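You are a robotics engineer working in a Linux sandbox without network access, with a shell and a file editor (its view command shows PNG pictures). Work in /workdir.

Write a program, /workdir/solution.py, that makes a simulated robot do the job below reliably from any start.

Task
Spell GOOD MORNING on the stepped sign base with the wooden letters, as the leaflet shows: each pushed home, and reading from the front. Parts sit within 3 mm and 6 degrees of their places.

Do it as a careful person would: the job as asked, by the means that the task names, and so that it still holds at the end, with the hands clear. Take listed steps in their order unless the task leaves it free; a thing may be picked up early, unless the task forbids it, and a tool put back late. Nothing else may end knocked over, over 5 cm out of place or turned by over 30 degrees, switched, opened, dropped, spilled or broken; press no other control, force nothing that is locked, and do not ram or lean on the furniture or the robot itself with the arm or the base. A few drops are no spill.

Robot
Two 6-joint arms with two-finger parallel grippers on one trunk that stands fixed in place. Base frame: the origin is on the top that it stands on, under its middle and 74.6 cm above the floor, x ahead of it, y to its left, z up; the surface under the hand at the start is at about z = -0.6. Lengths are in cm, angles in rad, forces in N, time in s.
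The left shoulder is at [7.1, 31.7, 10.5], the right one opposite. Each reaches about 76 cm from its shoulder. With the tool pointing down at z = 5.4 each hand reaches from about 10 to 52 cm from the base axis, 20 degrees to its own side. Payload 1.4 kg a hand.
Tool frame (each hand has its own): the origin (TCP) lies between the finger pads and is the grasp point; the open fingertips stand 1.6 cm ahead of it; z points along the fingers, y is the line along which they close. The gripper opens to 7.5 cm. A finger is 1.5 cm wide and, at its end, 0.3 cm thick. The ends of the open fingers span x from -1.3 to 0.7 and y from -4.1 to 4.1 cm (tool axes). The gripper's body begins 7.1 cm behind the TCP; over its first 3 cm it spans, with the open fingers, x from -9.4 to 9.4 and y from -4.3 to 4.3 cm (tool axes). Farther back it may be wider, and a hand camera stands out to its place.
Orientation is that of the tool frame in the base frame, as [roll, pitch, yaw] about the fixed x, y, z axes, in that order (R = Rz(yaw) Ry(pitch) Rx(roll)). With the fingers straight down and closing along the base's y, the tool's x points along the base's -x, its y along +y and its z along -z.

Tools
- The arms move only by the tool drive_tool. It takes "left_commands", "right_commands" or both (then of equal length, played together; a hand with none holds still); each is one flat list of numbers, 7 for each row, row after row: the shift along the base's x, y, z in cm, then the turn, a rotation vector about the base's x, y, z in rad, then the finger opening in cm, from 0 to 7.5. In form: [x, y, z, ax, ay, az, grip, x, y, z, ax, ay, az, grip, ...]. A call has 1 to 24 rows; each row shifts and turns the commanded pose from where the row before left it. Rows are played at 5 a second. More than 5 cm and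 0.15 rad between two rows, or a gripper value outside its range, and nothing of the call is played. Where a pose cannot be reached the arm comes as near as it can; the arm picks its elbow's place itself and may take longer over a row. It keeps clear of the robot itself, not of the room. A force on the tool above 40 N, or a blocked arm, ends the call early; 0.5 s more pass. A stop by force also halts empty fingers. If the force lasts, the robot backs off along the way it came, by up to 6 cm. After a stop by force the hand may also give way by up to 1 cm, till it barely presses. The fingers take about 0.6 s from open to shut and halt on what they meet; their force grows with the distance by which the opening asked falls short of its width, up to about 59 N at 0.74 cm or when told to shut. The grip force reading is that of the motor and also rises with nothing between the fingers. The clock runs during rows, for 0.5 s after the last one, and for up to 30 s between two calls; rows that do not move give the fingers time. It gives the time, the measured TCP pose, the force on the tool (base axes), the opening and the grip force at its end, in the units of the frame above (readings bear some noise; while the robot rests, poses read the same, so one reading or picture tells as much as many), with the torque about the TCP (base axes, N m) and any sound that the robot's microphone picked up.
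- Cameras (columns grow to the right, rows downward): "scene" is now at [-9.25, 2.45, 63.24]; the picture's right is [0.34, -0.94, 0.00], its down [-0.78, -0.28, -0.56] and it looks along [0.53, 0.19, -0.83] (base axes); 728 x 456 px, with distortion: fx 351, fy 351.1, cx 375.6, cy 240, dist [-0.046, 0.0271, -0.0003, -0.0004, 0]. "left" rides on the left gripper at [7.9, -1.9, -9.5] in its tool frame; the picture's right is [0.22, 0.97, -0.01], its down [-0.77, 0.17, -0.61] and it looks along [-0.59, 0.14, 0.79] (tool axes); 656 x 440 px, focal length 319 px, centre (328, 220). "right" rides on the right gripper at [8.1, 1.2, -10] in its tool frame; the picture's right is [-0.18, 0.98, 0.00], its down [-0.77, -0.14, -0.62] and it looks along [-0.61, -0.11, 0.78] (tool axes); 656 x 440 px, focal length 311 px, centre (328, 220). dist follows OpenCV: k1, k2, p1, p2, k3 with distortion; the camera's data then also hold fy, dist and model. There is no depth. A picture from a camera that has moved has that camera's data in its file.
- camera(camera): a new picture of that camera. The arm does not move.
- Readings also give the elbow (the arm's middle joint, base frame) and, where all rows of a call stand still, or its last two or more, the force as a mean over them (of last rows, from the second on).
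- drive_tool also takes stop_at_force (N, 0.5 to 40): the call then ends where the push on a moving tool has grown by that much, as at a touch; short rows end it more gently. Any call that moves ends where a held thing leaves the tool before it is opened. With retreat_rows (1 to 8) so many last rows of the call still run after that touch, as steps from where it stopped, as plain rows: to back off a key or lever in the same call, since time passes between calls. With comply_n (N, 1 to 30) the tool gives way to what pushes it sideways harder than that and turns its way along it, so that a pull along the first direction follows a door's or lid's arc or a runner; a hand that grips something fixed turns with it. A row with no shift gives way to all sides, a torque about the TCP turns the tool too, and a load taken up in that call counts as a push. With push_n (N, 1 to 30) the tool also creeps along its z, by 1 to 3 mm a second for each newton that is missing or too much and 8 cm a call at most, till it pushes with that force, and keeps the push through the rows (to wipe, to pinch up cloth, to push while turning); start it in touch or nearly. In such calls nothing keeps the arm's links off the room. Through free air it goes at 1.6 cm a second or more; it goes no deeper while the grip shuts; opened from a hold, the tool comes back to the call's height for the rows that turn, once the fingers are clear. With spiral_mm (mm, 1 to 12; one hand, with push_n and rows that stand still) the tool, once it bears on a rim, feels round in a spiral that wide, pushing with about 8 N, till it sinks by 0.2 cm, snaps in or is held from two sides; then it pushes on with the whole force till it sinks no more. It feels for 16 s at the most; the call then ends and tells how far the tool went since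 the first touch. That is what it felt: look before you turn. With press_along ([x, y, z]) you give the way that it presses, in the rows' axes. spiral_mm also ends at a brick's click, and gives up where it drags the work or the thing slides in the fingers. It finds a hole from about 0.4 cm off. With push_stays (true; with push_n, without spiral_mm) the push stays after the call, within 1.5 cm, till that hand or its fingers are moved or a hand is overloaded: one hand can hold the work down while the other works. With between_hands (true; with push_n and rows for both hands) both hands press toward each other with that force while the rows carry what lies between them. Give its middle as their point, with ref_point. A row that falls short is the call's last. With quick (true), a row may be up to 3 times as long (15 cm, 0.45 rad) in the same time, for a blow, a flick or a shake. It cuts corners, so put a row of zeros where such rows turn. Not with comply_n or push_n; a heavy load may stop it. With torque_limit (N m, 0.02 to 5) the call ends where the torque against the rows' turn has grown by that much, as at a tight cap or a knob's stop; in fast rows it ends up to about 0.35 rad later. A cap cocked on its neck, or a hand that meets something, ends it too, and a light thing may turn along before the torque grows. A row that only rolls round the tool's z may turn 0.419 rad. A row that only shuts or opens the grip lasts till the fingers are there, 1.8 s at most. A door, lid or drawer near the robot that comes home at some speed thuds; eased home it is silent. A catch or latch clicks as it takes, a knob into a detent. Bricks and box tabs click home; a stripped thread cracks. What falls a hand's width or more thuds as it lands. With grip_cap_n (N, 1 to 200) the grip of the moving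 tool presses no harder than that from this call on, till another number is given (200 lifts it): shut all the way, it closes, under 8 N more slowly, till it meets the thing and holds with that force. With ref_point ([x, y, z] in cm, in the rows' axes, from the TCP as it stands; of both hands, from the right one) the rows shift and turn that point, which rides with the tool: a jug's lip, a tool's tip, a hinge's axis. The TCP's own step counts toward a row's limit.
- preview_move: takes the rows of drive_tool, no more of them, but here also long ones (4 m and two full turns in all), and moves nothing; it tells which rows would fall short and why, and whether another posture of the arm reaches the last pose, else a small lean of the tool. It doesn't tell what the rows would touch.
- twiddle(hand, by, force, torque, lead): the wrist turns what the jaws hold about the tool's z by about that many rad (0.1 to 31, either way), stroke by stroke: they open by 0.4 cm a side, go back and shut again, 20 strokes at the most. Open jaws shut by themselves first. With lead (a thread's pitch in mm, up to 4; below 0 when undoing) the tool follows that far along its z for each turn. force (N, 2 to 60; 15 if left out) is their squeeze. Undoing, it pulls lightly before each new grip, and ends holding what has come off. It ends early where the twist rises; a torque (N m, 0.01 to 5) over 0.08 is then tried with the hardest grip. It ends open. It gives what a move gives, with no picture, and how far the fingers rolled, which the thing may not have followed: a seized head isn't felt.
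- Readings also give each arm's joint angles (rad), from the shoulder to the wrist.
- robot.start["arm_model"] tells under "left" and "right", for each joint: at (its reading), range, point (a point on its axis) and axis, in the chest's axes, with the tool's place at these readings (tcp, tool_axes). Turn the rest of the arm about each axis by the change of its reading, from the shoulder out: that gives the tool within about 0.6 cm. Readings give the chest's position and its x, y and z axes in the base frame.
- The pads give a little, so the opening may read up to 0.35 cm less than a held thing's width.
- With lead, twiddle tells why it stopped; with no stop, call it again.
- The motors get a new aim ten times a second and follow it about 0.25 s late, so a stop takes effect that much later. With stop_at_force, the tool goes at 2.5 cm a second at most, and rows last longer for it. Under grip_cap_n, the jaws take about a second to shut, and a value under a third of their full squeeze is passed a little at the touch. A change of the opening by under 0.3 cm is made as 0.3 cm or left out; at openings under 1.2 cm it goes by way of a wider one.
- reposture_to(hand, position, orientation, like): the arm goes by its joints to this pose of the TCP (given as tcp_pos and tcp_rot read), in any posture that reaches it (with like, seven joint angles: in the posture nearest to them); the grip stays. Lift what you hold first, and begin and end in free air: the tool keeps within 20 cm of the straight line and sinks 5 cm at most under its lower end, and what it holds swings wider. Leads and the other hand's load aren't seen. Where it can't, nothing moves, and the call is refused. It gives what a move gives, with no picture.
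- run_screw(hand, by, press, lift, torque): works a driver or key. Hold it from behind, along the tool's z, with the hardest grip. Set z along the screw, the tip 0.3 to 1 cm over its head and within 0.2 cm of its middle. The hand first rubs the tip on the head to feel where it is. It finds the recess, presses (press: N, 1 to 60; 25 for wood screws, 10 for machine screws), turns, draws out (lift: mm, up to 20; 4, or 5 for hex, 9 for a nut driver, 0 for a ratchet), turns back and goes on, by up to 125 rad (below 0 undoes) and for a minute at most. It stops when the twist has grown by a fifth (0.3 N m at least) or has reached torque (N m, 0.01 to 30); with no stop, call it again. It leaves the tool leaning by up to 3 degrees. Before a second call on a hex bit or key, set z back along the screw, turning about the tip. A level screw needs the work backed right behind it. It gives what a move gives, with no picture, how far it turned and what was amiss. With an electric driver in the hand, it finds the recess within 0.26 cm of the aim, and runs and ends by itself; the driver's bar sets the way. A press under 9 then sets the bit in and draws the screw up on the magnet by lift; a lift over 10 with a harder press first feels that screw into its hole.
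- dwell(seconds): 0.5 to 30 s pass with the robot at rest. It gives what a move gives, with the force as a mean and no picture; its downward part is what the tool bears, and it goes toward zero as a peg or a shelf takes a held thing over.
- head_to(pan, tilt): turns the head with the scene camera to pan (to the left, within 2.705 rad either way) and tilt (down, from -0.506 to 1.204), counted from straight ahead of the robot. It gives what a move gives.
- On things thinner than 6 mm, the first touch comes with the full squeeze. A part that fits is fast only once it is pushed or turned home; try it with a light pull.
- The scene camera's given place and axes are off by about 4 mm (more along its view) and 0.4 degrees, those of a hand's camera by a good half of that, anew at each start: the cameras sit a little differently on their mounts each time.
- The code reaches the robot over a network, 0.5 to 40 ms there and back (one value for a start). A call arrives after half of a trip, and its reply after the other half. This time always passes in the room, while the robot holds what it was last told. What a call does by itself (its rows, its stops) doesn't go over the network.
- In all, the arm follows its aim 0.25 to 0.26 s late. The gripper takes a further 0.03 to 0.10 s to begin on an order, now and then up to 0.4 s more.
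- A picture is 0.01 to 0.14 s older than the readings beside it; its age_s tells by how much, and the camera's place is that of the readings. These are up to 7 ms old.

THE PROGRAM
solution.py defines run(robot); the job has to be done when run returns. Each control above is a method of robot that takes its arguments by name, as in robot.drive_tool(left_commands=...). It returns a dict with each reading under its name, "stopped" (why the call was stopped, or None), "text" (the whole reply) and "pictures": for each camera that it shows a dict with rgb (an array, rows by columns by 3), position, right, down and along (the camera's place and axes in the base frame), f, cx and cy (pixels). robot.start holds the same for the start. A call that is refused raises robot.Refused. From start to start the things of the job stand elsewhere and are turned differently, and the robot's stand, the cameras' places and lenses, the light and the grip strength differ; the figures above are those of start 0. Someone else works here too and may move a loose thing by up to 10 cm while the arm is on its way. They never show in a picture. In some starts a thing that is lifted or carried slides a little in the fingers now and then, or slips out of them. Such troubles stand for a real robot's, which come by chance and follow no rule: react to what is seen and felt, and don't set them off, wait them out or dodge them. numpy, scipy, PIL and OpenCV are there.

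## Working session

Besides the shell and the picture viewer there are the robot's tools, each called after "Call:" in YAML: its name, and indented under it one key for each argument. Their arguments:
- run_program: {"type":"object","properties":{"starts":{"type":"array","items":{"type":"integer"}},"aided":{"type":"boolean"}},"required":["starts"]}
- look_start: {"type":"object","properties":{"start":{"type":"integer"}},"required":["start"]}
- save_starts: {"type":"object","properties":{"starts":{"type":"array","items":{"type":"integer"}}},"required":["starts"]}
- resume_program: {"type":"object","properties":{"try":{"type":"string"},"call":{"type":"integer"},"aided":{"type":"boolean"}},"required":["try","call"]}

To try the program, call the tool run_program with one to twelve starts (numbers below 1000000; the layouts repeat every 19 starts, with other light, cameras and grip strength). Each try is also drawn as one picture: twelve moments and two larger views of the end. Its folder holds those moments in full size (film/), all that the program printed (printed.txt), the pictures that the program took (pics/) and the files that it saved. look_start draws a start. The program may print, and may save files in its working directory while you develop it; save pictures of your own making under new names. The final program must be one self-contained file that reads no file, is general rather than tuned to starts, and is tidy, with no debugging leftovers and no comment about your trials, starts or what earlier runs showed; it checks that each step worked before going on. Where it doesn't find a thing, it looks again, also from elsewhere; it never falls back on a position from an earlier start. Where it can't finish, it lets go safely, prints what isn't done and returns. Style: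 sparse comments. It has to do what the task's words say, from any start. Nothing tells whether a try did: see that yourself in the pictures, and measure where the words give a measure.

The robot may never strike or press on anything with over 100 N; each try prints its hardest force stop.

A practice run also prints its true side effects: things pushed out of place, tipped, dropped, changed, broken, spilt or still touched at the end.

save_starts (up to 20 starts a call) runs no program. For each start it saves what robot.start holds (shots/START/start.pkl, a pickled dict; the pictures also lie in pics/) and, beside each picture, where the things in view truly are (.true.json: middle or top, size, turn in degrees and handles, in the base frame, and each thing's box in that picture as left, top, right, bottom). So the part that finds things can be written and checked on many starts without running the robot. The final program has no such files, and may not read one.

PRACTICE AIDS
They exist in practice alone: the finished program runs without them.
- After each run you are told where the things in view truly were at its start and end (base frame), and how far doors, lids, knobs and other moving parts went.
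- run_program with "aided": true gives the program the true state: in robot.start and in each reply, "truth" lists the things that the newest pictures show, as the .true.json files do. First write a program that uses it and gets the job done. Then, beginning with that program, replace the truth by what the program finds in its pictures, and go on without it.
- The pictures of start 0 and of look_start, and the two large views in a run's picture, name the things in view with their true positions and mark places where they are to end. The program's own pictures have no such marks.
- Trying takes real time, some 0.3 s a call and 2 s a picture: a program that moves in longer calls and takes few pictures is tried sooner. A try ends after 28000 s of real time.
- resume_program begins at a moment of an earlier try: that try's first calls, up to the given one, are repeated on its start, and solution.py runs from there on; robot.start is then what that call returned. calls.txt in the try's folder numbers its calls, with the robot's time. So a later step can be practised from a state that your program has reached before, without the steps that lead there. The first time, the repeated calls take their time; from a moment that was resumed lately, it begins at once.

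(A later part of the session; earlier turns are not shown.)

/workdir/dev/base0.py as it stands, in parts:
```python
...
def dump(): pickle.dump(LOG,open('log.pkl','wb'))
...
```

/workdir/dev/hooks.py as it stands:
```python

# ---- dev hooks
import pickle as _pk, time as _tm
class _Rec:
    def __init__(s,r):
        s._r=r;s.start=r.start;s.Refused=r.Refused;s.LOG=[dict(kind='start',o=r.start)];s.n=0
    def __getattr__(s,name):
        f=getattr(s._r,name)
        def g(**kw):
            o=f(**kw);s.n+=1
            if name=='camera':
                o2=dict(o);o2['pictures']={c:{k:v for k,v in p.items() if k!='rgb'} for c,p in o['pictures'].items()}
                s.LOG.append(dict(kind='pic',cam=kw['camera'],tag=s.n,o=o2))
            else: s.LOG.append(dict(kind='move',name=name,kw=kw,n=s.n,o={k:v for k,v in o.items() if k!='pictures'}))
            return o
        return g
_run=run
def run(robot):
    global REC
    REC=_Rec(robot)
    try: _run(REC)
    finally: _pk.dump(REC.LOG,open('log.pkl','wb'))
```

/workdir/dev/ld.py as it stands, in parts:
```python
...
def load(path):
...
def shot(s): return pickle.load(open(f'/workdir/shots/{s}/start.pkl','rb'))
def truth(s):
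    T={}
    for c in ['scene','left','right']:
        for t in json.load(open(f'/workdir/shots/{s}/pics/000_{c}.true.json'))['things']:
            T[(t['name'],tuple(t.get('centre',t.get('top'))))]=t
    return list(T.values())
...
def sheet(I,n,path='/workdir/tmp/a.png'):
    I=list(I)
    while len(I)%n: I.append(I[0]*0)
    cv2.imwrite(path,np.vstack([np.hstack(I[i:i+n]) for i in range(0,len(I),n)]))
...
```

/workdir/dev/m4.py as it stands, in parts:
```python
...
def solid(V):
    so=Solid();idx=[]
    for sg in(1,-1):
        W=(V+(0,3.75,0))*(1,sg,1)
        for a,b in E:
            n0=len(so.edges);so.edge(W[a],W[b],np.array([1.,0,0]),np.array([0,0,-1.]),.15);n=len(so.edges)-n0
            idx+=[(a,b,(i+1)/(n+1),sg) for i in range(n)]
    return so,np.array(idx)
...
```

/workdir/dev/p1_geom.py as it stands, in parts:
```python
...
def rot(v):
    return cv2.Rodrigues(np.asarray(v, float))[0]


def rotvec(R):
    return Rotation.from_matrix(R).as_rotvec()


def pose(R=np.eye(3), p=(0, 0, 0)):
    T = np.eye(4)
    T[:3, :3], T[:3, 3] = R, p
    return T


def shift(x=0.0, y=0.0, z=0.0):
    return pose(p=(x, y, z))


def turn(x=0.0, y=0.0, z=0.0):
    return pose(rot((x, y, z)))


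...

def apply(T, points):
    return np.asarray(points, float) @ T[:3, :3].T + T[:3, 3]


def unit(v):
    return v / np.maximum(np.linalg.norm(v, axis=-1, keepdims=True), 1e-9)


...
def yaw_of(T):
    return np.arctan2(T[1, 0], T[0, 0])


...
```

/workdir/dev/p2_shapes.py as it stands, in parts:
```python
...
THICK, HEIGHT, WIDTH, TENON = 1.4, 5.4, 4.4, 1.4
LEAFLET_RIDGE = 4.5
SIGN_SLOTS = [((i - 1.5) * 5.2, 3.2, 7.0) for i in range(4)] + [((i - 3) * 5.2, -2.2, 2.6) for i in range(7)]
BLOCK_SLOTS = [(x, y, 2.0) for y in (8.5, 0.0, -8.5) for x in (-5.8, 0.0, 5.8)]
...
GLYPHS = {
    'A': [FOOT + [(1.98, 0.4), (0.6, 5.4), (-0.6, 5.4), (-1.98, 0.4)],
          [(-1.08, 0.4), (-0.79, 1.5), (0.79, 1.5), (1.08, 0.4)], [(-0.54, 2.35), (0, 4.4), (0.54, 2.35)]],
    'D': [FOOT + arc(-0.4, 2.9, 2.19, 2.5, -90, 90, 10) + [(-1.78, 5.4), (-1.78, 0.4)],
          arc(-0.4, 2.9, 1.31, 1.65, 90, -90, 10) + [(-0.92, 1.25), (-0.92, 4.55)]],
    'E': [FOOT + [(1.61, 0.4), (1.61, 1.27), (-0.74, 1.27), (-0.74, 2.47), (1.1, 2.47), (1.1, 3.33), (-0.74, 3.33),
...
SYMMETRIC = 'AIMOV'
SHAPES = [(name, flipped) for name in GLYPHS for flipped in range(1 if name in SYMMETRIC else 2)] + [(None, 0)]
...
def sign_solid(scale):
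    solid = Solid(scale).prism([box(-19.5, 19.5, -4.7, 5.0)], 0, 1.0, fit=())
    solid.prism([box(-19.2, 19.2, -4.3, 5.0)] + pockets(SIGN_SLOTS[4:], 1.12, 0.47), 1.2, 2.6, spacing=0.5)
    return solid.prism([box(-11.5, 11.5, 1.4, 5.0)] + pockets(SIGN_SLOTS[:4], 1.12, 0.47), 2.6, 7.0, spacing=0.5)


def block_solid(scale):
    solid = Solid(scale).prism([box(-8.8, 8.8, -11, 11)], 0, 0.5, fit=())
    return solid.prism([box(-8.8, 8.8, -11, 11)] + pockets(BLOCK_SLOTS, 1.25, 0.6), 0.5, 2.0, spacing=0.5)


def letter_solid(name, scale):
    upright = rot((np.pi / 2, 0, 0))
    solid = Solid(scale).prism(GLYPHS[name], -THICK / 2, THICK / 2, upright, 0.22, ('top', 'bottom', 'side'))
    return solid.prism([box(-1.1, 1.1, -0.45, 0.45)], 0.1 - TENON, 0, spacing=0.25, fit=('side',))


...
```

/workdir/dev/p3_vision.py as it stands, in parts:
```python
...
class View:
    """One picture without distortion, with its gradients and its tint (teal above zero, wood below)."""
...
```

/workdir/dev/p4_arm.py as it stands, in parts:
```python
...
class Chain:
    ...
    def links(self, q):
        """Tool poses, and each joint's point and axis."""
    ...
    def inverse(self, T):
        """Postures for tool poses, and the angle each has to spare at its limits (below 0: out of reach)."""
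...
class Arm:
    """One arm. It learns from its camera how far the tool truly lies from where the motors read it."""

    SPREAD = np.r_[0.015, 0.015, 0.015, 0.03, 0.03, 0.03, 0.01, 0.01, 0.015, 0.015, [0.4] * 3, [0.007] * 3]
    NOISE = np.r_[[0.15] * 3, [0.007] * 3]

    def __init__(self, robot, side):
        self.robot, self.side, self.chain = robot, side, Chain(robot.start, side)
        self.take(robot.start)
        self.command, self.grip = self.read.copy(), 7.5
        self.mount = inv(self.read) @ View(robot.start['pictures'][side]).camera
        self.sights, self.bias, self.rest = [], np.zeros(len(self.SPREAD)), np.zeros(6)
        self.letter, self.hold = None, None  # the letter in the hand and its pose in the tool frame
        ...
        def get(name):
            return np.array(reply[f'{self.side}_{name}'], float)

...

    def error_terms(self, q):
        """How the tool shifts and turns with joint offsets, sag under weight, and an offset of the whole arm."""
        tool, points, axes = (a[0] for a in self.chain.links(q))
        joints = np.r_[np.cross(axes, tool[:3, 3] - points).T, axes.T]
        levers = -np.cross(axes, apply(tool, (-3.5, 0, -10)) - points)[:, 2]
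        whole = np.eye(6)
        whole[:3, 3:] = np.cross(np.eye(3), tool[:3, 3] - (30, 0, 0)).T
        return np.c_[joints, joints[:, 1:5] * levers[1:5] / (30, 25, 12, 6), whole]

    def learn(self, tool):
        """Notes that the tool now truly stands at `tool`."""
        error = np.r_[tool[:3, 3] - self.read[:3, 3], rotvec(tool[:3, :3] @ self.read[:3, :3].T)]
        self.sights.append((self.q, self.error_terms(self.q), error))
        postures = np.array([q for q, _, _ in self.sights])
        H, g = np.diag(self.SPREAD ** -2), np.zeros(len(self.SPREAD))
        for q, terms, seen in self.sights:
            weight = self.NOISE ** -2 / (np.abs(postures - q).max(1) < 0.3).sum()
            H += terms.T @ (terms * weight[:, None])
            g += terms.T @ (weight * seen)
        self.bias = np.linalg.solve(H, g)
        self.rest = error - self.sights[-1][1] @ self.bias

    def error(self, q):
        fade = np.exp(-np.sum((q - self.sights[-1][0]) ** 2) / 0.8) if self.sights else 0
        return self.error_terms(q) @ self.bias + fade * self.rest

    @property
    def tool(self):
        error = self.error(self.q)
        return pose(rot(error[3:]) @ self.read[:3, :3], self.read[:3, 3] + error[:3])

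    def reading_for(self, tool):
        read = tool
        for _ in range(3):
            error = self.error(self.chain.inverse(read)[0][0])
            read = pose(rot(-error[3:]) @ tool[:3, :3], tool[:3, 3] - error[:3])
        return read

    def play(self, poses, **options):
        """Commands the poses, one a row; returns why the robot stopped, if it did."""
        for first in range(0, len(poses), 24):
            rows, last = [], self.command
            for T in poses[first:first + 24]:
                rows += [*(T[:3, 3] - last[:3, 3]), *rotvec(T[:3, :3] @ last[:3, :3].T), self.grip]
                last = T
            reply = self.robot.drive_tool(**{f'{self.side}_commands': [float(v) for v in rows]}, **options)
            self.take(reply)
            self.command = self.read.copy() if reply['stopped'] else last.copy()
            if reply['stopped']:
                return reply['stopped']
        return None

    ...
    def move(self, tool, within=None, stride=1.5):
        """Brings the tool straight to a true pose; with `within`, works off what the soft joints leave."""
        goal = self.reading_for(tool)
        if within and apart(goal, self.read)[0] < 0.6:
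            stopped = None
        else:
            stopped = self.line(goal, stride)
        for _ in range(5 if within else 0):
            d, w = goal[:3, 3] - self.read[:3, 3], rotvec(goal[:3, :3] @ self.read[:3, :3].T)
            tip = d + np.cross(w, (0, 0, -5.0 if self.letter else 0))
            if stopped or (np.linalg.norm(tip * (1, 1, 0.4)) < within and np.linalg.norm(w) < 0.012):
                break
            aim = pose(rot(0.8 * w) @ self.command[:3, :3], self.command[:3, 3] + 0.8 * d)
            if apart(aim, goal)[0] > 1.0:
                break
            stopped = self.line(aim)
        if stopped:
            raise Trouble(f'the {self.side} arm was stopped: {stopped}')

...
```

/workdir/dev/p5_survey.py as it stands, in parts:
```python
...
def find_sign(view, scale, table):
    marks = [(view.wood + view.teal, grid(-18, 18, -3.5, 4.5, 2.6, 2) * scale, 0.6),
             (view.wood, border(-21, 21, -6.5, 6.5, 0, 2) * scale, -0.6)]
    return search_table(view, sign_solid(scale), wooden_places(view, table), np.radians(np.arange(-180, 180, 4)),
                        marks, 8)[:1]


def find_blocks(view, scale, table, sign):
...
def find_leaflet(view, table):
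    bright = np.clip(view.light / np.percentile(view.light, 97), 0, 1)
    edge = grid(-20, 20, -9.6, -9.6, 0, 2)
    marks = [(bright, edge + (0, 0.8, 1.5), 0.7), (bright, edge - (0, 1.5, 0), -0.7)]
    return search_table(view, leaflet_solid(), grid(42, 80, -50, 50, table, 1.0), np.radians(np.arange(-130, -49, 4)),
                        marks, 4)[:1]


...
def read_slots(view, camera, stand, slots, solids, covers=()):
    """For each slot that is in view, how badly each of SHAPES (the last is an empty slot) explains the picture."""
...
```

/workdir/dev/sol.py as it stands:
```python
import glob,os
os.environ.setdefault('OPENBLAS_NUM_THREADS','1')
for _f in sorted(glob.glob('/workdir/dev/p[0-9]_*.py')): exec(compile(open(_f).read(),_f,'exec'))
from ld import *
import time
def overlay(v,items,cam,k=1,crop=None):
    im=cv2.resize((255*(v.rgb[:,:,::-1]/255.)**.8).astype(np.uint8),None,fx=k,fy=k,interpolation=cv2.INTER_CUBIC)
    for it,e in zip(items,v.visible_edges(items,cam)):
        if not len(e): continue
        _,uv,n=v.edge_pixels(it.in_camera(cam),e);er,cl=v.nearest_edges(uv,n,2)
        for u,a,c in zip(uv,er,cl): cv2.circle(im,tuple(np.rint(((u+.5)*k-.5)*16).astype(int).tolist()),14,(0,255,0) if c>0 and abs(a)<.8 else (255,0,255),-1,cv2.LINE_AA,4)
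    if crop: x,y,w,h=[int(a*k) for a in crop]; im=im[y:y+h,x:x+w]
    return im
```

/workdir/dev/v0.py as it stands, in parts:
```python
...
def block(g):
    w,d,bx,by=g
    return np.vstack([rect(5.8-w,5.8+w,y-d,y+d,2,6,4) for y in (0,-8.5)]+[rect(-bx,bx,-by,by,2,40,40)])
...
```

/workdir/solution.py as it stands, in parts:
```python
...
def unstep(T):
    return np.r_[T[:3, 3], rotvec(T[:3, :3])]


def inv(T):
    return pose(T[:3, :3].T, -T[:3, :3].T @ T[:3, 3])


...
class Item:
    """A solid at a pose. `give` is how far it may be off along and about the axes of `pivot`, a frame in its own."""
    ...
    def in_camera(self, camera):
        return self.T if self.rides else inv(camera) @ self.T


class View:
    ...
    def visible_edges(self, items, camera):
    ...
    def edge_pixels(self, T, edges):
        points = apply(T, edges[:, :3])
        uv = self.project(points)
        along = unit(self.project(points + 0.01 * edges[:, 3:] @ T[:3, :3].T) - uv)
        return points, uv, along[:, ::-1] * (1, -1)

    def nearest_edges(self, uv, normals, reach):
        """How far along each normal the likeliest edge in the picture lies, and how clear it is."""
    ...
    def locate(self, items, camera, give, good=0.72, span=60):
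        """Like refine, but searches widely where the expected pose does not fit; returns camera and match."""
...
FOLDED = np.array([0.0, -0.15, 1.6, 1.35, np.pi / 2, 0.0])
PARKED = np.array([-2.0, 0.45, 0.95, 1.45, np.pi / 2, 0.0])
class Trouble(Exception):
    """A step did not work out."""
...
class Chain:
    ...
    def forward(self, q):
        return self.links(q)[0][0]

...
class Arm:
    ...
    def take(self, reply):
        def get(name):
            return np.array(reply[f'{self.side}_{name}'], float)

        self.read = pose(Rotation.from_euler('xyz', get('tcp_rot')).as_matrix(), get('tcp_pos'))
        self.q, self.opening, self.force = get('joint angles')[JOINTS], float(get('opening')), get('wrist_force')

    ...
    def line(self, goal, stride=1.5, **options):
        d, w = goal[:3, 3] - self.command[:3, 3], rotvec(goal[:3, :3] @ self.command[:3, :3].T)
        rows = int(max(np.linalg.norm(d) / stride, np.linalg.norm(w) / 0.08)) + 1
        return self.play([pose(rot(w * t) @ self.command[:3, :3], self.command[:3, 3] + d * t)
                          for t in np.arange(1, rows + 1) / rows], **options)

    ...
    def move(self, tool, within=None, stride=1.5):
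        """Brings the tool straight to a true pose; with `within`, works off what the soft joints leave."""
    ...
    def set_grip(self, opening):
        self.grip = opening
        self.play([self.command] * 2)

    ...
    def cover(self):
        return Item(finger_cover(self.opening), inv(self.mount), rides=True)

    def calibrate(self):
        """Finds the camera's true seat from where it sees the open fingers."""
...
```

```bash
cd /workdir/dev && python - <<'E'
import re
s=open('p4_arm.py').read()
old=s[s.index("    def error_terms(self, q):"):s.index("    def play(self, poses")]
new='''    def error_terms(self, q):
        """How the tool shifts and turns with joint offsets, sag under weight, and an offset of the whole arm."""
        tool, points, axes = self.chain.links(q)
        tcp, weight_at = tool[:, None, :3, 3], (tool @ (-3.5, 0, -10, 1))[:, None, :3]
        joints = np.concatenate([np.cross(axes, tcp - points), axes], 2)
        levers = -np.cross(axes, weight_at - points)[:, 1:5, 2:] / np.c_[[30, 25, 12, 6]]
        whole = np.tile(np.eye(7, 6), (len(tool), 1, 1))
        whole[:, 3:6, :3], whole[:, 6:, :3] = np.cross(np.eye(3), tcp - (30, 0, 0)), tcp - (30, 0, 0)
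        return np.concatenate([joints, joints[:, 1:5] * levers, whole], 1).transpose(0, 2, 1)

    def learn(self, tool):
        """Notes that the tool now truly stands at `tool`."""
        error = np.r_[tool[:3, 3] - self.read[:3, 3], rotvec(tool[:3, :3] @ self.read[:3, :3].T)]
        self.sights.append((self.q, self.error_terms(self.q)[0], error))
        postures = np.array([q for q, _, _ in self.sights])
        H, g = np.diag(self.SPREAD ** -2), np.zeros(len(self.SPREAD))
        for q, terms, seen in self.sights:
            weight = self.NOISE ** -2 / (np.abs(postures - q).max(1) < 0.3).sum()
            H += terms.T @ (terms * weight[:, None])
            g += terms.T @ (weight * seen)
        self.bias = np.linalg.solve(H, g)
        self.rest = error - self.sights[-1][1] @ self.bias

    def error(self, q):
        fade = np.exp(-np.sum((q - self.sights[-1][0]) ** 2, -1, keepdims=True) / 0.8) if self.sights else 0
        return self.error_terms(q) @ self.bias + fade * self.rest

    @property
    def tool(self):
        return nudged(self.read, self.error(self.q))[0]

    def reading_for(self, tools):
        reads = tools
        for _ in range(3):
            reads = nudged(tools, -self.error(self.chain.inverse(reads)[0]))
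        return reads

    def postures(self, tools, lean=False):
        """Postures and spare angles for true tool poses; with `lean` the hand tips up where the wrist needs it."""
        reads = self.reading_for(tools)
        for _ in range(5 if lean else 0):
            q = self.chain.inverse(reads)[0]
            excess = np.maximum(q[:, 3:4] - self.chain.range[3, 1] + 0.1, 0)
            reads = nudged(reads, np.c_[np.zeros((len(q), 3)), -0.8 * excess * self.chain.links(q)[2][:, 3]])
        return self.chain.inverse(reads)

'''
s=s.replace(old,new)
s=s.replace("[0.4] * 3, [0.007] * 3]\n    NOISE","[0.4] * 3, [0.007] * 4]\n    NOISE")
s=s.replace("goal = self.reading_for(tool)\n","goal = self.reading_for(tool)[0]\n")
open('p4_arm.py','w').write(s)
s=open('p1_geom.py').read()
s=s.replace('''def apply(T, points):''','''def nudged(poses, steps):
    """The poses, each shifted along and turned about the base's axes."""
    poses = np.array(poses).reshape(-1, 4, 4)
    poses[:, :3, :3] = Rotation.from_rotvec(steps[:, 3:]).as_matrix() @ poses[:, :3, :3]
    poses[:, :3, 3] += steps[:, :3]
    return poses


def apply(T, points):''')
open('p1_geom.py','w').write(s)
E
cat > p6_plan.py <<'E'
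# ---------------------------------------------------------------- the table and the ways across it

TILTS = np.arange(-0.75, 0.76, 0.15)
GRIPS = [(side, tilt) for side in (0, 1) for tilt in TILTS]
READY, HOVER, ABOVE = 3.4, 1.9, 8.0  # opening before a grip; heights of a letter's foot over its slot


class Stand:
    """The sign base or a letter block."""

    def __init__(self, solid, T, slots, boxes):
        self.solid, self.T = solid, T
        self.slots = [shift(*np.multiply(slot, solid.scale)) for slot in slots]
        self.boxes = np.multiply(boxes, solid.scale)

    def slot(self, number, flipped=0):
        return self.T @ self.slots[number] @ turn(z=np.pi * flipped)


class Letter:
    """`seat` is its pose in the slot's frame, or in the base frame where it is in no stand."""

    def __init__(self, name, solid, stand, number, seat):
        self.name, self.solid, self.stand, self.number, self.seat = name, solid, stand, number, seat

    @property
    def T(self):
        return self.stand.slot(self.number) @ self.seat if self.stand else self.seat

    @property
    def flipped(self):
        return int(self.seat[0, 0] < 0)

    def grip(self, side, tilt):
        """The tool's pose in the letter's frame, with the fingers on its two faces, over the tenon."""
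        height = 3.7 if self.name in 'MN' else 4.3
        return shift(z=height * self.solid.scale) @ turn(z=np.pi * side) @ turn(y=np.pi + tilt)


def box_planes(T, lo, hi):
    normals = np.vstack([T[:3, :3].T, -T[:3, :3].T])
    return np.c_[normals, -normals @ T[:3, 3] - np.r_[hi, np.negative(lo)]]


def hand_balls(opening, mount):
    """Balls (place in the tool frame, radius) that fill the hand."""
    balls = []
    for z, x0, x1, thick in ((1.5, -0.5, 0.3, 0.3), (0.2, -1.7, 0.4, 0.45), (-0.6, -2.2, 0.4, 0.5), (-1.4, -2.7, 0.5, 0.6),
                             (-2.2, -3.1, 0.5, 0.9), (-3.1, -3.6, 0.5, 1.2), (-4.8, -5.4, 0.4, 1.8), (-6.8, -8.3, 0.2, 2.4)):
        balls += [(x, side * (opening + thick) / 2, z, thick / 2) for x in np.linspace(x0, x1, 4) for side in (1, -1)]
    balls += [(x, y, -8.6, 2.2) for x in (-8, -5.4, -2.8, -0.2) for y in (-2.9, 0, 2.9)]
    balls += [(-4.4, 0, z, 3.9) for z in (-12, -15, -18, -21)]
    eye = apply(mount, (0, 0, -1))
    return np.array(balls + [(*eye, 2.9), (*(eye + (0, 0, -14)) / 2, 2.5)])


class Table:
    """What stands on the table, as last seen."""

    def __init__(self, scale, height, sign, blocks, leaflet):
        self.scale, self.height, self.leaflet = scale, height, leaflet
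        self.solids = {name: letter_solid(name, scale) for name in GLYPHS}
        self.sign = Stand(sign_solid(scale), sign, SIGN_SLOTS,
                          [((-19.5, -4.7, 0), (19.5, 5, 2.6)), ((-11.5, 1.4, 0), (11.5, 5, 7))])
        self.blocks = [Stand(block_solid(scale), T, BLOCK_SLOTS, [((-8.8, -11, 0), (8.8, 11, 2))]) for T in blocks]
        self.stands, self.letters = [self.sign] + self.blocks, []

    def letter_at(self, stand, number):
        return next((letter for letter in self.letters if (letter.stand, letter.number) == (stand, number)), None)

    def obstacles(self, arm, without):
        """Six planes for each thing that the arm has to keep clear of."""
        found = [box_planes(stand.T, lo, hi) for stand in self.stands for lo, hi in stand.boxes]
        lo, hi = np.array([(-WIDTH / 2, -THICK / 2, -TENON), (WIDTH / 2, THICK / 2, HEIGHT)]) * self.scale
        found += [box_planes(letter.T, lo, hi) for letter in self.letters if letter is not without]
        found.append(box_planes(np.eye(4), (-200, -200, -50), (200, 200, self.height)))
        found.append(box_planes(np.eye(4), (-4, -3.5, 0), (5, 3.5, 70)))
        found.append(box_planes(shift(*arm.chain.points[0] * (1, -1, 0)), (-9, -8, 0), (8, 8, 22)))
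        if self.leaflet is not None:
            planes = box_planes(self.leaflet, (-21.5, -10, 0), (21.5, 10, 27))
            normal = self.leaflet[:3, :3] @ unit(np.array([0, -26.5, 9.6 + LEAFLET_RIDGE]))
            planes[4] = np.r_[normal, -normal @ apply(self.leaflet, (0, -10.6, 0))]
            found.append(planes)
        return np.array(found, np.float32)

    def clearance(self, arm, postures, opening, without=None, hold=None):
        """For each posture, how near the arm (and a letter held at `hold`) comes to anything."""
        tools, joints, _ = arm.chain.links(postures)
        balls = hand_balls(opening, arm.mount)
        if hold is not None:
            points = np.array([(x, 0, z) for x in (-1.7, 0, 1.7) for z in (0.4, 2, 3.5, 5)] + [(-0.6, 0, -0.9), (0.6, 0, -0.9)])
            balls = np.vstack([balls, np.c_[apply(hold, points * self.scale), np.full(len(points), 0.7)]])
        points = balls[:, :3] @ tools[:, :3, :3].transpose(0, 2, 1) + tools[:, None, :3, 3]
        limbs = np.concatenate([np.linspace(joints[:, 2], joints[:, 3], 6, axis=1), joints[:, 4:5]], 1)
        points, radii = np.concatenate([points, limbs], 1), np.r_[balls[:, 3], np.full(7, 4.5)]
        planes = self.obstacles(arm, without).transpose(1, 0, 2)
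        flat = points.reshape(-1, 3).T.astype(np.float32)
        outside = (planes[..., :3] @ flat + planes[..., 3:]).max(0).min(0)
        return (outside.reshape(len(tools), -1) - radii).min(1)

    def grip_costs(self, arm, letter, T):
        """For each of GRIPS, how awkward it is to take or leave the letter at pose T from above; inf if impossible."""
        tools = np.array([T @ letter.grip(*grip) for grip in GRIPS])
        costs = np.full(len(GRIPS), np.inf)
        near = arm.postures(tools)[1] > 0
        if near.any():
            low = arm.postures(np.array([shift(z=z) @ tools[near] for z in (-0.5, HOVER)]))
            high = arm.postures(np.array([shift(z=z) @ tools[near] for z in (0, 4.5, ABOVE)]), lean=True)
            spare = np.minimum(low[1].reshape(2, -1).min(0), high[1].reshape(3, -1).min(0) + 0.05)
            clear = self.clearance(arm, high[0], READY, letter).reshape(3, -1).min(0)
            clear = np.minimum(clear, self.clearance(arm, high[0][:near.sum()], THICK, letter))
            costs[near] = np.where((spare > 0.02) & (clear > 0.25), 3 * np.exp(-spare / 0.06) + 3 * np.exp(-clear / 0.4), np.inf)
        return costs + [1.5 * tilt ** 2 for _, tilt in GRIPS]

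    def route(self, arms, letters, goal):
        """The cheapest carries that bring one of the letters into a slot of the sign, reading from the front.

        Where no single carry does, the way leads through free slots of the blocks. Each carry is
        (letter, arm, grip, stand, slot number, flipped).
        """
        symmetric, found = letters[0].name in SYMMETRIC, []
        free = [(block, n) for block in self.blocks for n in range(len(block.slots)) if not self.letter_at(block, n)]
        for stops, letter in itertools.product(([], free), letters):
            if stops and min(found, key=lambda f: f[0])[0] < 6:
                break
            places = [(letter.stand, letter.number), *stops, (self.sign, goal)]
            plain = np.array([[self.grip_costs(arm, letter, stand.slot(n)) for arm in arms] for stand, n in places])
            costs = np.stack([plain, np.roll(plain, len(TILTS), 2)], 1).reshape(2 * len(places), -1)
            both = costs[:, None] + costs + 3
            ways = {letter.flipped: (0, [])}
            for _ in range(4):
                for (a, (cost, way)), b in itertools.product(list(ways.items()), range(len(costs))):
                    if a < len(costs) - 2 and cost + both[a, b].min() < ways.get(b, (np.inf,))[0]:
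                        arm, grip = divmod(both[a, b].argmin(), len(GRIPS))
                        ways[b] = cost + both[a, b].min(), way + [(letter, arms[arm], GRIPS[grip], *places[b // 2], b % 2)]
            found += [ways.get(len(costs) - 2 + flipped, (np.inf, [])) for flipped in range(1 + symmetric)]
        return min(found, key=lambda f: f[0])


E
cat > t6.py <<'E'
from sol import *
import pickle
W={}
for s in list(range(20,38))+[0]:
    if s: P=load(f'/workdir/runs/00{5 if s<28 else 6}_start{s}/log.pkl'); v=View(P[-1])
    else: v=View(shot(0)['pictures']['scene'])
    T=truth(s)+truth((s+19) if s<19 else s-19)
    sg=find_sign(v,.96,-.55); bl=find_blocks(v,.96,-.55,sg[0].T); lf=find_leaflet(v,-.55)
    cz=v.camera[2,3]; zf=sg[0].T[2,3]
    sc=.96*(cz+.55)/(cz-zf)
    f=lambda T: pose(rot((0,0,yaw_of(T))),v.camera[:3,3]+(T[:3,3]-v.camera[:3,3])*(cz+.55)/(cz-T[2,3]))
    W[s%19]=dict(start=s,scale=sc,sign=f(sg[0].T),blocks=[f(b.T) for b in bl],leaflet=lf[0].T)
    print(s%19,'%.3f'%sc,[(np.round(t[:2,3]).tolist(),round(np.degrees(yaw_of(t)))) for t in [W[s%19]['sign']]+W[s%19]['blocks']+[lf[0].T]],[round(i.match,2) for i in sg+bl+lf])
pickle.dump(W,open('/workdir/tmp/layouts.pkl','wb'))
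E
python t6.py | sed 's/np.float64//g'
```

```text
1 0.948 [([38.0, 17.0], -92), ([37.0, -20.0], -73), ([29.0, 50.0], -98), ([58.0, 19.0], -101)] [(0.86), (0.63), (0.31), (0.82)]
2 0.933 [([35.0, 19.0], -108), ([39.0, -15.0], -64), ([63.0, 17.0], -87), ([63.0, 7.0], -87)] [(0.9), (0.62), (0.32), (0.82)]
3 0.961 [([38.0, -16.0], -89), ([37.0, 16.0], -79), ([27.0, -47.0], -91), ([61.0, -18.0], -98)] [(0.91), (0.63), (0.19), (0.91)]
4 0.975 [([38.0, -21.0], -88), ([34.0, 14.0], -65), ([48.0, -20.0], -110), ([60.0, -29.0], -77)] [(0.91), (0.66), (0.26), (0.84)]
5 0.979 [([36.0, 4.0], -93), ([36.0, -30.0], -78), ([34.0, 34.0], -90), ([59.0, 3.0], -81)] [(0.97), (0.63), (0.61), (0.89)]
6 0.966 [([35.0, 0.0], -89), ([41.0, -34.0], -87), ([31.0, 39.0], -83), ([61.0, 2.0], -89)] [(0.98), (0.64), (0.58), (0.94)]
7 0.981 [([32.0, 12.0], -86), ([26.0, -20.0], -85), ([26.0, 46.0], -61), ([61.0, 12.0], -85)] [(0.97), (0.66), (0.45), (0.89)]
8 0.927 [([31.0, 3.0], -90), ([27.0, -30.0], -136), ([31.0, 37.0], -86), ([57.0, 5.0], -87)] [(0.91), (0.61), (0.41), (0.91)]
9 0.977 [([34.0, -23.0], -89), ([25.0, -58.0], -93), ([28.0, 14.0], -87), ([55.0, -30.0], -102)] [(0.95), (0.63), (0.6), (0.87)]
10 0.987 [([36.0, 25.0], -85), ([22.0, -10.0], -71), ([28.0, 60.0], -83), ([59.0, 24.0], -86)] [(0.93), (0.68), (0.57), (0.95)]
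11 0.940 [([38.0, 5.0], -110), ([33.0, 39.0], -100), ([48.0, -29.0], -99), ([64.0, 12.0], -88)] [(0.91), (0.56), (0.57), (0.88)]
12 0.966 [([34.0, 3.0], -89), ([40.0, -32.0], -129), ([42.0, 39.0], -98), ([60.0, 5.0], -87)] [(0.94), (0.63), (0.57), (0.9)]
13 0.980 [([36.0, -20.0], -89), ([39.0, -54.0], -98), ([30.0, 16.0], -110), ([60.0, -10.0], -99)] [(0.95), (0.61), (0.61), (0.9)]
14 0.985 [([37.0, -8.0], -97), ([37.0, -49.0], -93), ([29.0, 22.0], -72), ([57.0, 0.0], -84)] [(0.9), (0.59), (0.58), (0.92)]
15 0.970 [([34.0, 22.0], -108), ([21.0, -13.0], -97), ([26.0, 54.0], -110), ([58.0, 17.0], -93)] [(0.91), (0.63), (0.58), (0.88)]
16 1.000 [([35.0, 16.0], -91), ([34.0, -19.0], -96), ([37.0, 54.0], -77), ([52.0, 15.0], -93)] [(0.88), (0.57), (0.57), (0.79)]
17 0.963 [([33.0, 15.0], -95), ([27.0, -15.0], -95), ([39.0, 47.0], -90), ([61.0, 13.0], -86)] [(0.92), (0.63), (0.6), (0.96)]
18 0.926 [([36.0, 16.0], -98), ([30.0, -17.0], -61), ([28.0, 53.0], -108), ([61.0, 15.0], -90)] [(0.92), (0.67), (0.57), (0.55)]
0 0.967 [([34.0, 13.0], -93), ([36.0, -22.0], -87), ([23.0, 44.0], -87), ([58.0, 18.0], -91)] [(0.93), (0.62), (0.34), (0.9)]
```

```bash
cd /workdir/dev && cat > t7.py <<'E'
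from sol import *
import pickle,sys
np.set_printoptions(precision=2,suppress=True,linewidth=160)
W=pickle.load(open('/workdir/tmp/layouts.pkl','rb'))
class R: pass
def world(l):
    w=W[l]; r=R(); r.start=shot(l); arms=[Arm(r,s) for s in('left','right')]
    tb=Table(w['scale'],-.55,w['sign'],sorted(w['blocks'],key=lambda T:-T[1,3]),w['leaflet'])
    for b,occ in zip(tb.blocks,([0,1,2,3,4,6,8],[0,1,2,3,4,6,7])):
        for n in occ: tb.letters.append(Letter('N',tb.solids['N'],b,n,np.eye(4)))
    return arms,tb
if __name__=='__main__':
  for l in range(19):
    if l in(2,4): print(l,[ (t['centre'],t['yaw']) for t in truth(l)+truth(l+19) if t['name']=='letter block']);continue
    arms,tb=world(l); t0=time.time()
    def code(L,T):
        c=np.array([tb.grip_costs(a,L,T) for a in arms]).reshape(4,-1).min(1)
        return ''.join(ch.upper() if x<1.5 else ch if x<9 else '' for ch,x in zip('abcd',c)) or '--'
    out=[]
    for b in tb.blocks:
        out.append(' '.join(code(tb.letter_at(b,n) or tb.letters[0],b.slot(n)) for n in range(9)))
    o=[]
    for n in range(11):
        nm='GOODMORNING'[n];L=Letter(nm,tb.solids[nm],tb.sign,n,np.eye(4));tb.letters.append(L);o.append(code(L,L.T))
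    print(l,out[0],'|',' '.join(o[:4]),'/',' '.join(o[4:]),'|',out[1],'%.1fs'%(time.time()-t0))
E
python t7.py
```

```text
0 B aB AB B AB AB B B AB | AB ABd AD AD / AB AB AB A AD AD AD | CD CD CD ACD CD CD AcD aCD CD 0.6s
1 B B AB B B AB B B AB | AB AB Ab AbD / AB AB AB Ab Abd AD AD | ACD CD CD ACD aCD CD ACD aCD CD 0.6s
2 [([39.3, -15.1, 0.7], -64.0), ([26.5, 51.5, 0.7], -106.0), ([39.3, -15.1, 0.7], -64.0), ([26.5, 51.5, 0.7], -106.0)]
3 AB Ab A AB Ad A AB AD AD | ACD CD CD CD / AD AD acD C CD CD CD | CD C C CD C C CD C C 0.6s
4 [([27.9, -53.6, 0.2], -85.0), ([34.6, 15.1, 0.2], -64.0), ([27.9, -53.6, 0.2], -85.0), ([34.6, 15.1, 0.2], -64.0)]
5 AB AB AB AB AB AB AB AB AB | ABD AD AD AD / AB Ab AD A AD AD ACD | CD CD CD CD CD CD aCD CD Cd 0.6s
6 AB AB AB AB AB AB AB AB AB | ABD AD AD aCD / AB AD AD A AD CD CD | CD CD CD CD CD CD CD CD CD 0.6s
7 AB AB AB AB AB AB AB AB AB | AB AD AD AD / AB AB A A AD AD AD | AcD aCD CD AD ACD CD AD CD CD 0.7s
8 AB AB AB AB AB AB AB AB AB | ABD AD AD AD / AB Ad AD ad AD aD ACD | D D CD D CD CD BD CD CD 0.6s
9 AB AD AD ABD AD AD AB AD AD | aCD CD CD CD / AD AcD CD C CD CD CD | CD C C Cd C C C C C 0.6s
10 B B AB B B AB B B B | AB AB AB Ab / AB AB AB A Ab AD AD | AD ACD ACD AD ACD ACD D ACD CD 0.6s
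11 aB AB AB B AB AB B B AB | ABD AD AD AD / AB Ab Abd ad AbD AD AD | -- -- -- CD CD CD CD CD CD 0.6s
12 aB AB AB B AB AB AB aB AB | ABD AD AD AcD / AB Ad AD A AD AcD aCD | D cD CD D CD CD D CD CD 0.6s
13 AB ABD ABD ABd ABD ABD AB ABD ABD | ACD CD CD CD / AD AD CD C CD CD CD | CD C C CD Cd C CD C C 0.6s
14 AB Ab A AB A AD AB AD AD | ABD AD CD CD / ABD AD AD a D CD CD | CD CD C CD Cd C CD C C 0.6s
15 B B B B B B B B B | AB AB ABd ABD / aB AB AB A AB AbD AbD | AD AD CD AD AcD ACD AD AD CD 0.6s
16 B aB AB B AB AB B B AB | AB Ab Abd AD / AB AB AB a Ad aD AD | D CD CD AD aCD CD AD ACD CD 0.6s
17 B AB AB B AB AB B B AB | AB ABd AbD AD / AB AB AB A Ad AD AD | AD aD CD AD ACD CD AD ACD CD 0.6s
18 B B B B B B B B B | AB AB ABD AbD / AB AB AB a Abd AD AD | ACD ACD CD ACD ACD CD ACD ACD CD 0.6s
```

```bash
cd /workdir/dev
cat > p7_job.py <<'E'
# ---------------------------------------------------------------- the job

TEXT = 'GOOD' + 'MORNING'


class Job:
    def __init__(self, robot):
        self.robot, self.table = robot, None
        self.arms = [Arm(robot, side) for side in ('left', 'right')]

    def scene(self):
        return View(self.robot.camera(camera='scene')['pictures']['scene'])

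    def find_things(self):
        view, guess, height = self.scene(), 0.96, -0.6
        sign = find_sign(view, guess, height)[0]
        blocks = find_blocks(view, guess, height, sign.T)
        leaflet = find_leaflet(view, height)[0]
        eye = view.camera[:3, 3]
        height += 0.6 * np.clip(leaflet.T[2, 3] - 0.5 - height, -0.8, 0.8)

        def grounded(item):
            return pose(rot((0, 0, yaw_of(item.T))), eye + (item.T[:3, 3] - eye) * (eye[2] - height) / (eye[2] - item.T[2, 3]))

        scale = guess * (eye[2] - height) / (eye[2] - np.mean([item.T[2, 3] for item in [sign, sign, *blocks]]))
        self.table = Table(scale, height, grounded(sign), [grounded(block) for block in blocks], leaflet.T)
        return view

    def read_letters(self, view):
        table, costs = self.table, {}

        def read(view, camera, block, weight, covers=()):
            slots = [block.slot(n) for n in range(len(block.slots))]
            for n, cost in read_slots(view, camera, Item(block.solid, block.T), slots, table.solids, covers).items():
                costs[block, n] = costs.get((block, n), 0) + weight * cost
            table.letters = [Letter(name, table.solids[name], *place, turn(z=np.pi * flipped))
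                             for place, cost in costs.items() for name, flipped in [SHAPES[cost.argmin()]] if name]

        for block in table.blocks:
            read(view, view.camera, block, 0.3)
        for block in table.blocks:
            arm, q = table.viewpoints(self.arms, block)[0]
            self.travel(arm, q)
            view, camera = self.look(arm, block)
            read(view, camera, block, 1.0, [arm.cover()])
            note('read', ''.join((SHAPES[costs[block, n].argmin()][0] or '.').lower() if SHAPES[costs[block, n].argmin()][1] else (SHAPES[costs[block, n].argmin()][0] or '.') for n in range(9)), np.round([np.diff(np.sort(costs[block, n]))[0] for n in range(9)], 2))

    def look(self, arm, stand):
        """Finds from the hand's camera where the hand is against a stand, and how it holds its letter."""
        view = arm.view()
        play = (0.03, 0.03, 0.05, 0.01, 0.01, 0.02) if stand is self.table.sign else (0.08, 0.08, 0.01, 0.005, 0.005, 0.06)
        letters = [letter for letter in self.table.letters if letter.stand is stand and letter is not arm.letter]
        items = [Item(letter.solid, letter.T, play) for letter in letters] + [Item(stand.solid, stand.T), arm.cover()]
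        if arm.letter:
            items.append(Item(arm.letter.solid, inv(arm.mount) @ arm.hold, (0.05, 0.05, 0.05, 0.004, 0.01, 0.004),
                              shift(z=4), rides=True))
        camera, match = view.locate(items, arm.tool @ arm.mount, np.diag([0.5, 0.5, 0.5, 0.04, 0.04, 0.04]))
        note_look(arm, view, items, camera, match)
        if match < 0.45:
            raise Trouble('the stand is not where it was')
        arm.learn(camera @ inv(arm.mount))
        for letter, item in zip(letters, items):
            if item.match > 0.6 and item.seen > 40:
                letter.seat = inv(stand.slot(letter.number)) @ item.T
        if arm.letter:
            arm.hold = arm.mount @ items[-1].T
        return view, camera

    def travel(self, arm, q):
        for other in self.arms:
            if other is not arm and np.abs(other.q - PARKED).max() > 0.2:
                self.follow(other, self.table.path(other, PARKED))
        self.follow(arm, self.table.path(arm, q))

    def follow(self, arm, postures):
        stopped = arm.follow(postures)
        if stopped:
            raise Trouble(f'the {arm.side} arm was stopped: {stopped}')

    def over(self, arm, tool, heights):
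        return arm.postures(np.array([shift(z=z) @ tool for z in heights]), lean=True)[0]

    def pick(self, arm, letter, grip):
        stand = letter.stand
        tool = stand.slot(letter.number, letter.flipped) @ letter.grip(*grip)
        arm.grip = READY
        self.travel(arm, self.over(arm, tool, [6])[0])
        self.look(arm, stand)
        self.follow(arm, self.over(arm, tool, [4, 2, 0]))
        for _ in range(3):
            self.look(arm, stand)
            d = unstep(inv(tool) @ arm.tool)
            note('pick off', d)
            if (np.abs(d) < (0.25, 0.1, 0.25, 0.025, 0.04, 0.04)).all():
                break
            arm.move(tool, 0.08)
        arm.set_grip(0)
        note('closed', arm.opening)
        arm.letter, arm.hold = letter, inv(arm.tool) @ letter.T
        self.look(arm, stand)
        note('hold', unstep(letter.grip(*grip) @ arm.hold), 'in slot', unstep(inv(stand.slot(letter.number, letter.flipped)) @ arm.tool @ arm.hold))
        arm.line(shift(z=2.2) @ arm.command, 0.5)
        self.follow(arm, self.over(arm, tool, [4, 6, ABOVE]))

    def place(self, arm, stand, number, flipped):
        slot = stand.slot(number, flipped)
        self.travel(arm, self.over(arm, slot @ inv(arm.hold), [ABOVE])[0])
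        self.look(arm, stand)
        self.follow(arm, self.over(arm, slot @ inv(arm.hold), [ABOVE - 0.5, 6, 4, HOVER + 0.2]))
        for _ in range(4):
            self.look(arm, stand)
            d = unstep(inv(slot) @ arm.tool @ arm.hold @ shift(z=-TENON))
            note('hover off', d)
            if (np.abs(d) < (0.06, 0.06, 9, 0.02, 0.02, 0.025)).all():
                break
            arm.move(shift(z=HOVER) @ slot @ inv(arm.hold), 0.04)
        for i in range(14):
            stopped = arm.line(shift(z=-0.25) @ arm.command, 0.13)
            o = self.robot.dwell(seconds=0.5); arm.take(o)
            if i % 2: self.look(arm, stand)
            note('down', stopped, 'lag', arm.read[:3, 3] - arm.command[:3, 3], unstep(inv(slot) @ arm.tool @ arm.hold), arm.force, o.get(arm.side + '_mean force'))
            if stopped or arm.force[2] > 25: break
        arm.set_grip(READY)
        letter = arm.letter
        letter.stand, letter.number, letter.seat, arm.letter = stand, number, turn(z=np.pi * flipped), None
        tool = slot @ inv(arm.hold); arm.hold = None
        self.look(arm, stand)
        note('seat', unstep(letter.seat))
        self.follow(arm, self.over(arm, tool, [1, 3, 6]))


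def run(robot):
    job = Job(robot)
    for arm in job.arms:
        arm.follow([np.r_[arm.q[0], FOLDED[1:]], np.r_[-1.5, FOLDED[1:]], PARKED])
        arm.calibrate()
    job.read_letters(job.find_things())
    table = job.table
    for goal, name in enumerate(TEXT[:2]):
        cost, way = table.route(job.arms, [l for l in table.letters if l.name == name and l.stand is not table.sign], goal)
        for letter, arm, grip, *place in way:
            note('carry', name, arm.side, grip, place[1:], cost)
            job.pick(arm, letter, grip)
            job.place(arm, *place)
E
python - <<'E'
s=open('/workdir/dev/p6_plan.py').read()
s=s.rstrip('\n')+'''

    def path(self, arm, goal):
        """Postures that lead the arm, with what it holds, clear of everything to the posture `goal`."""
        begin = arm.chain.inverse(arm.command)[0][0]

        def lifted(q):
            return [q + part * (np.r_[q[0], FOLDED[1:5], q[5]] - q) + raised * np.array([0, -1, 0.2, 0, 0, 0])
                    for part, raised in ((0, 0), (0.15, 0.06), (0.3, 0.15), (0.6, 0.15), (1, 0), (1, 0.2))]

        ways = [np.array([begin, a, b, goal]) for a, b in itertools.product(lifted(begin), lifted(goal))]
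        best = -np.inf, None
        for way in sorted(ways, key=lambda way: np.abs(np.diff(way, axis=0)).max(1).sum()):
            fine = np.vstack([np.linspace(a, b, int(np.abs(b - a).max() / 0.04) + 1) for a, b in zip(way, way[1:])])
            clear = self.clearance(arm, fine, max(arm.grip, arm.opening), arm.letter, arm.hold)
            wanted = np.minimum(clear[0] - 0.2 + 5 * np.abs(fine - begin)[:, :3].max(1),
                                clear[-1] - 0.2 + 5 * np.abs(fine - goal)[:, :3].max(1))
            margin = (clear - np.minimum(wanted, 2.5)).min()
            if margin > best[0]:
                best = margin, way[1:]
            if margin > 0:
                break
        note('path margin', best[0])
        if best[0] < -1.2:
            raise Trouble(f'the {arm.side} arm has no clear way')
        return best[1]

    def viewpoints(self, arms, stand):
        """Arms and postures from which a hand's camera sees the faces of a stand's letters, the best first."""
        middle, found = apply(stand.T, (0, 0, 4)), []
        choices = np.array(list(itertools.product(np.arange(0, 6.2, np.pi / 12), (0.1, 0.25, 0.4, 0.55), (26, 29, 32))))
        for arm in arms:
            tools = np.array([pose(stand.T[:3, :3], middle) @ turn(z=yaw) @ turn(y=np.pi - tilt - 0.35) @ shift(z=-distance)
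                              @ turn(y=0.35) @ shift(*-arm.mount[:3, 3]) for yaw, tilt, distance in choices])
            q, spare = arm.postures(tools)
            facing = np.abs(np.sin(choices[:, 0])) * np.sin(np.minimum(choices[:, 1], 0.4) + 0.35)
            score = facing - 0.01 * np.abs(choices[:, 2] - 29) - 0.02 * np.abs(q - FOLDED).sum(1)
            found += [(score[i], arm, q[i]) for i in np.flatnonzero((spare > 0.08) & (self.clearance(arm, q, 7.5) > 3.5))]
        return [(arm, q) for _, arm, q in sorted(found, key=lambda f: -f[0])]


'''
open('/workdir/dev/p6_plan.py','w').write(s)
s=open('/workdir/dev/hooks.py').read()
s=s[:s.index("_run=run")]+'''np.set_printoptions(precision=3,suppress=True,linewidth=220)
_NOTES=[];_LOOKS=[]
def note(*a):
    _NOTES.append(f'[{REC.n}] '+' '.join('%.3f'%x if isinstance(x,(float,np.floating)) else str(x) for x in a))
def note_look(arm,view,items,camera,match):
    note('  look %s m %.2f n %d'%(arm.side[0],match,sum(i.seen for i in items if not i.rides)),'surprise',unstep(inv(arm.tool)@camera@inv(arm.mount)),*(['held %.2f %d'%(items[-1].match,items[-1].seen),unstep(inv(arm.hold)@arm.mount@items[-1].T)] if arm.letter else []))
    im=np.ascontiguousarray(view.rgb[:,:,::-1])
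    for it,e in zip(items,view.visible_edges(items,camera)):
        if not len(e): continue
        _,uv,n=view.edge_pixels(it.in_camera(camera),e);er,cl=view.nearest_edges(uv,n,2)
        _LOOKS.append((REC.n,uv.astype(np.float32),(cl>0)&(np.abs(er)<.8)))
_run=run
def run(robot):
    global REC
    REC=_Rec(robot)
    try: _run(REC)
    finally:
        _pk.dump(REC.LOG,open('log.pkl','wb'));_pk.dump(_LOOKS,open('looks.pkl','wb'));open('notes.txt','w').write('\\n'.join(_NOTES)+'\\n')
'''
open('/workdir/dev/hooks.py','w').write(s)
s=open('/workdir/dev/sol.py').read()
s+='''
def note(*a): pass
def note_look(*a): pass
'''
open('/workdir/dev/sol.py','w').write(s)
E
cat > show.py <<'E'
import sys,glob,pickle,cv2,numpy as np
from ld import sheet
d=glob.glob(f'/workdir/runs/{sys.argv[1]}*')[0]; L=pickle.load(open(d+'/looks.pkl','rb')); I=[]
args=[a for a in sys.argv[2:] if '=' not in a]; opt=dict(a.split('=') for a in sys.argv[2:] if '=' in a)
k=float(opt.get('k',1))
for n in map(int,args):
    im=cv2.imread(glob.glob(d+'/pics/%03d_*.png'%n)[0]); im=cv2.resize((255*(im/255.)**.8).astype(np.uint8),None,fx=k,fy=k,interpolation=cv2.INTER_CUBIC)
    for m,uv,ok in L:
        if m==n and 'raw' not in opt:
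            for u,o in zip(uv,ok): cv2.circle(im,tuple(np.rint(((u+.5)*k-.5)*16).astype(int).tolist()),12,(0,255,0) if o else (255,0,255),-1,cv2.LINE_AA,4)
    x,y,w,h=[int(int(a)*k) for a in opt.get('crop','0,0,656,440').split(',')]
    im=np.ascontiguousarray(im[y:y+h,x:x+w]); cv2.putText(im,str(n),(4,16),0,.55,(0,255,255),2); I.append(im)
sheet(I,min(len(I),int(opt.get('n',2))))
E
cat > t8.py <<'E'
from t7 import *
for l in (0,6,10,11,15,8):
    arms,tb=world(l)
    for b in tb.blocks:
        t0=time.time();v=tb.viewpoints(arms,b); a,q=v[0]; a.command=a.chain.forward(PARKED); t1=time.time()
        print(l,len(v),a.side,q,a.chain.forward(q)[:3,3],tb.path(a,q)[:2,1],'%.2f %.2f'%(t1-t0,time.time()-t1))
E
python t8.py; cat > build.sh <<'E'
cd /workdir/dev; cat p[0-9]_*.py $1 hooks.py > ../solution.py; python -m py_compile ../solution.py
E
sh build.sh
```

```text
0 22 left [-1.12 -0.41  1.96  1.39  1.22 -1.04] [15.99 45.81 16.85] [ 0.45 -0.41] 0.05 0.00
0 64 right [ 0.31 -0.35  1.86  1.24  1.67  0.23] [ 27.41 -23.88  18.77] [ 0.45 -0.35] 0.04 0.00
6 47 left [-0.62 -0.46  1.92  1.33  1.38 -0.47] [21.91 39.95 18.9 ] [ 0.45 -0.46] 0.04 0.00
6 58 right [-0.24 -0.18  1.75  1.19  1.46 -0.27] [ 32.25 -35.56  18.65] [ 0.45 -0.18] 0.04 0.00
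10 55 left [-1.22  0.19  1.35  1.42  1.22 -1.07] [19.52 60.84 19.03] [0.45 0.19] 0.04 0.00
10 62 right [ 1.2  -0.44  1.88  1.43  1.87  0.82] [ 14.14 -14.11  19.26] [ 0.45 -0.44] 0.04 0.00
11 54 left [-0.64 -0.28  1.8   1.34  1.29 -0.76] [25.24 42.07 19.02] [ 0.45 -0.28] 0.04 0.00
11 49 right [0.04 0.08 1.5  1.17 1.65 0.18] [ 39.75 -28.98  18.79] [0.45 0.08] 0.04 0.00
15 55 left [-1.19  0.04  1.61  1.37  1.19 -1.25] [19.15 56.54 16.66] [0.45 0.04] 0.04 0.00
15 60 right [ 1.18 -0.36  1.93  1.46  1.96  1.28] [ 15.4  -13.58  16.81] [ 0.45 -0.36] 0.04 0.00
8 49 left [-0.52 -0.48  1.94  1.32  1.4  -0.41] [22.49 38.21 18.66] [ 0.45 -0.48] 0.04 0.00
8 20 right [ 0.2  -0.63  2.07  1.39  1.83  0.69] [ 20.14 -28.8   16.76] [ 0.45 -0.63] 0.04 0.00
```

Call:
run_program:
  starts: [0]
  aided: true

```text
start 0: the program ran to its end; ended at 153 s after 140 calls; force stops 0; side effects: none; picture: runs/007_start0/film.png
truly, at the start (base frame, cm): wooden n letter middle [31.4, 39.5, 3.2], turned 92.0 degrees; wooden o letter middle [14.9, 38.8, 3.2], turned -85.0 degrees; wooden r letter middle [35.5, -22.2, 3.2], turned 99.0 degrees; wooden g letter middle [31.0, 50.7, 3.2], turned -95.0 degrees; wooden m letter middle [22.7, 50.4, 3.2], turned 92.0 degrees; wooden i letter middle [27.3, -22.6, 3.2], turned -87.0 degrees; wooden o letter middle [27.1, -17.0, 3.2], turned 93.0 degrees; wooden d letter middle [43.8, -21.9, 3.2], turned -87.0 degrees; wooden o letter middle [14.5, 50.1, 3.2], turned -89.0 degrees; wooden n letter middle [43.6, -16.2, 3.2], turned -85.0 degrees; wooden g letter middle [44.1, -27.5, 3.2], turned -94.0 degrees; letter block middle [35.6, -22.2, 0.3], turned -87.0 degrees; wooden v letter middle [35.3, -16.6, 3.2], turned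 -87.0 degrees; wooden e letter middle [23.0, 44.8, 3.2], turned -88.0 degrees; letter block middle [23.0, 44.8, 0.3], turned -88.0 degrees; wooden a letter middle [31.2, 45.1, 3.2], turned -88.0 degrees
truly, at the end (base frame, cm): wooden o letter middle [14.9, 38.8, 3.2], turned -85.0 degrees; wooden r letter middle [35.5, -22.2, 3.2], turned 99.0 degrees; wooden g letter middle [37.3, 20.4, 8.1], turned -93.0 degrees; wooden m letter middle [22.7, 50.4, 3.2], turned 92.0 degrees; wooden i letter middle [27.3, -22.6, 3.2], turned -87.0 degrees; wooden o letter middle [27.1, -17.0, 3.2], turned 93.0 degrees; wooden d letter middle [43.8, -21.9, 3.2], turned -87.0 degrees; wooden o letter middle [37.0, 15.4, 8.1], turned 88.0 degrees; wooden n letter middle [43.6, -16.2, 3.2], turned -85.0 degrees; wooden g letter middle [44.1, -27.5, 3.2], turned -94.0 degrees; stepped sign base middle [34.2, 13.0, 2.8], turned -93.0 degrees; leaflet middle [57.9, 17.9, 12.6], turned -91.0 degrees; wooden v letter middle [35.3, -16.6, 3.2], turned -87.0 degrees; wooden e letter middle [23.0, 44.8, 3.2], turned -88.0 degrees; letter block middle [23.0, 44.8, 0.3], turned -88.0 degrees; letter block middle [35.6, -22.2, 0.3], turned -87.0 degrees
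```

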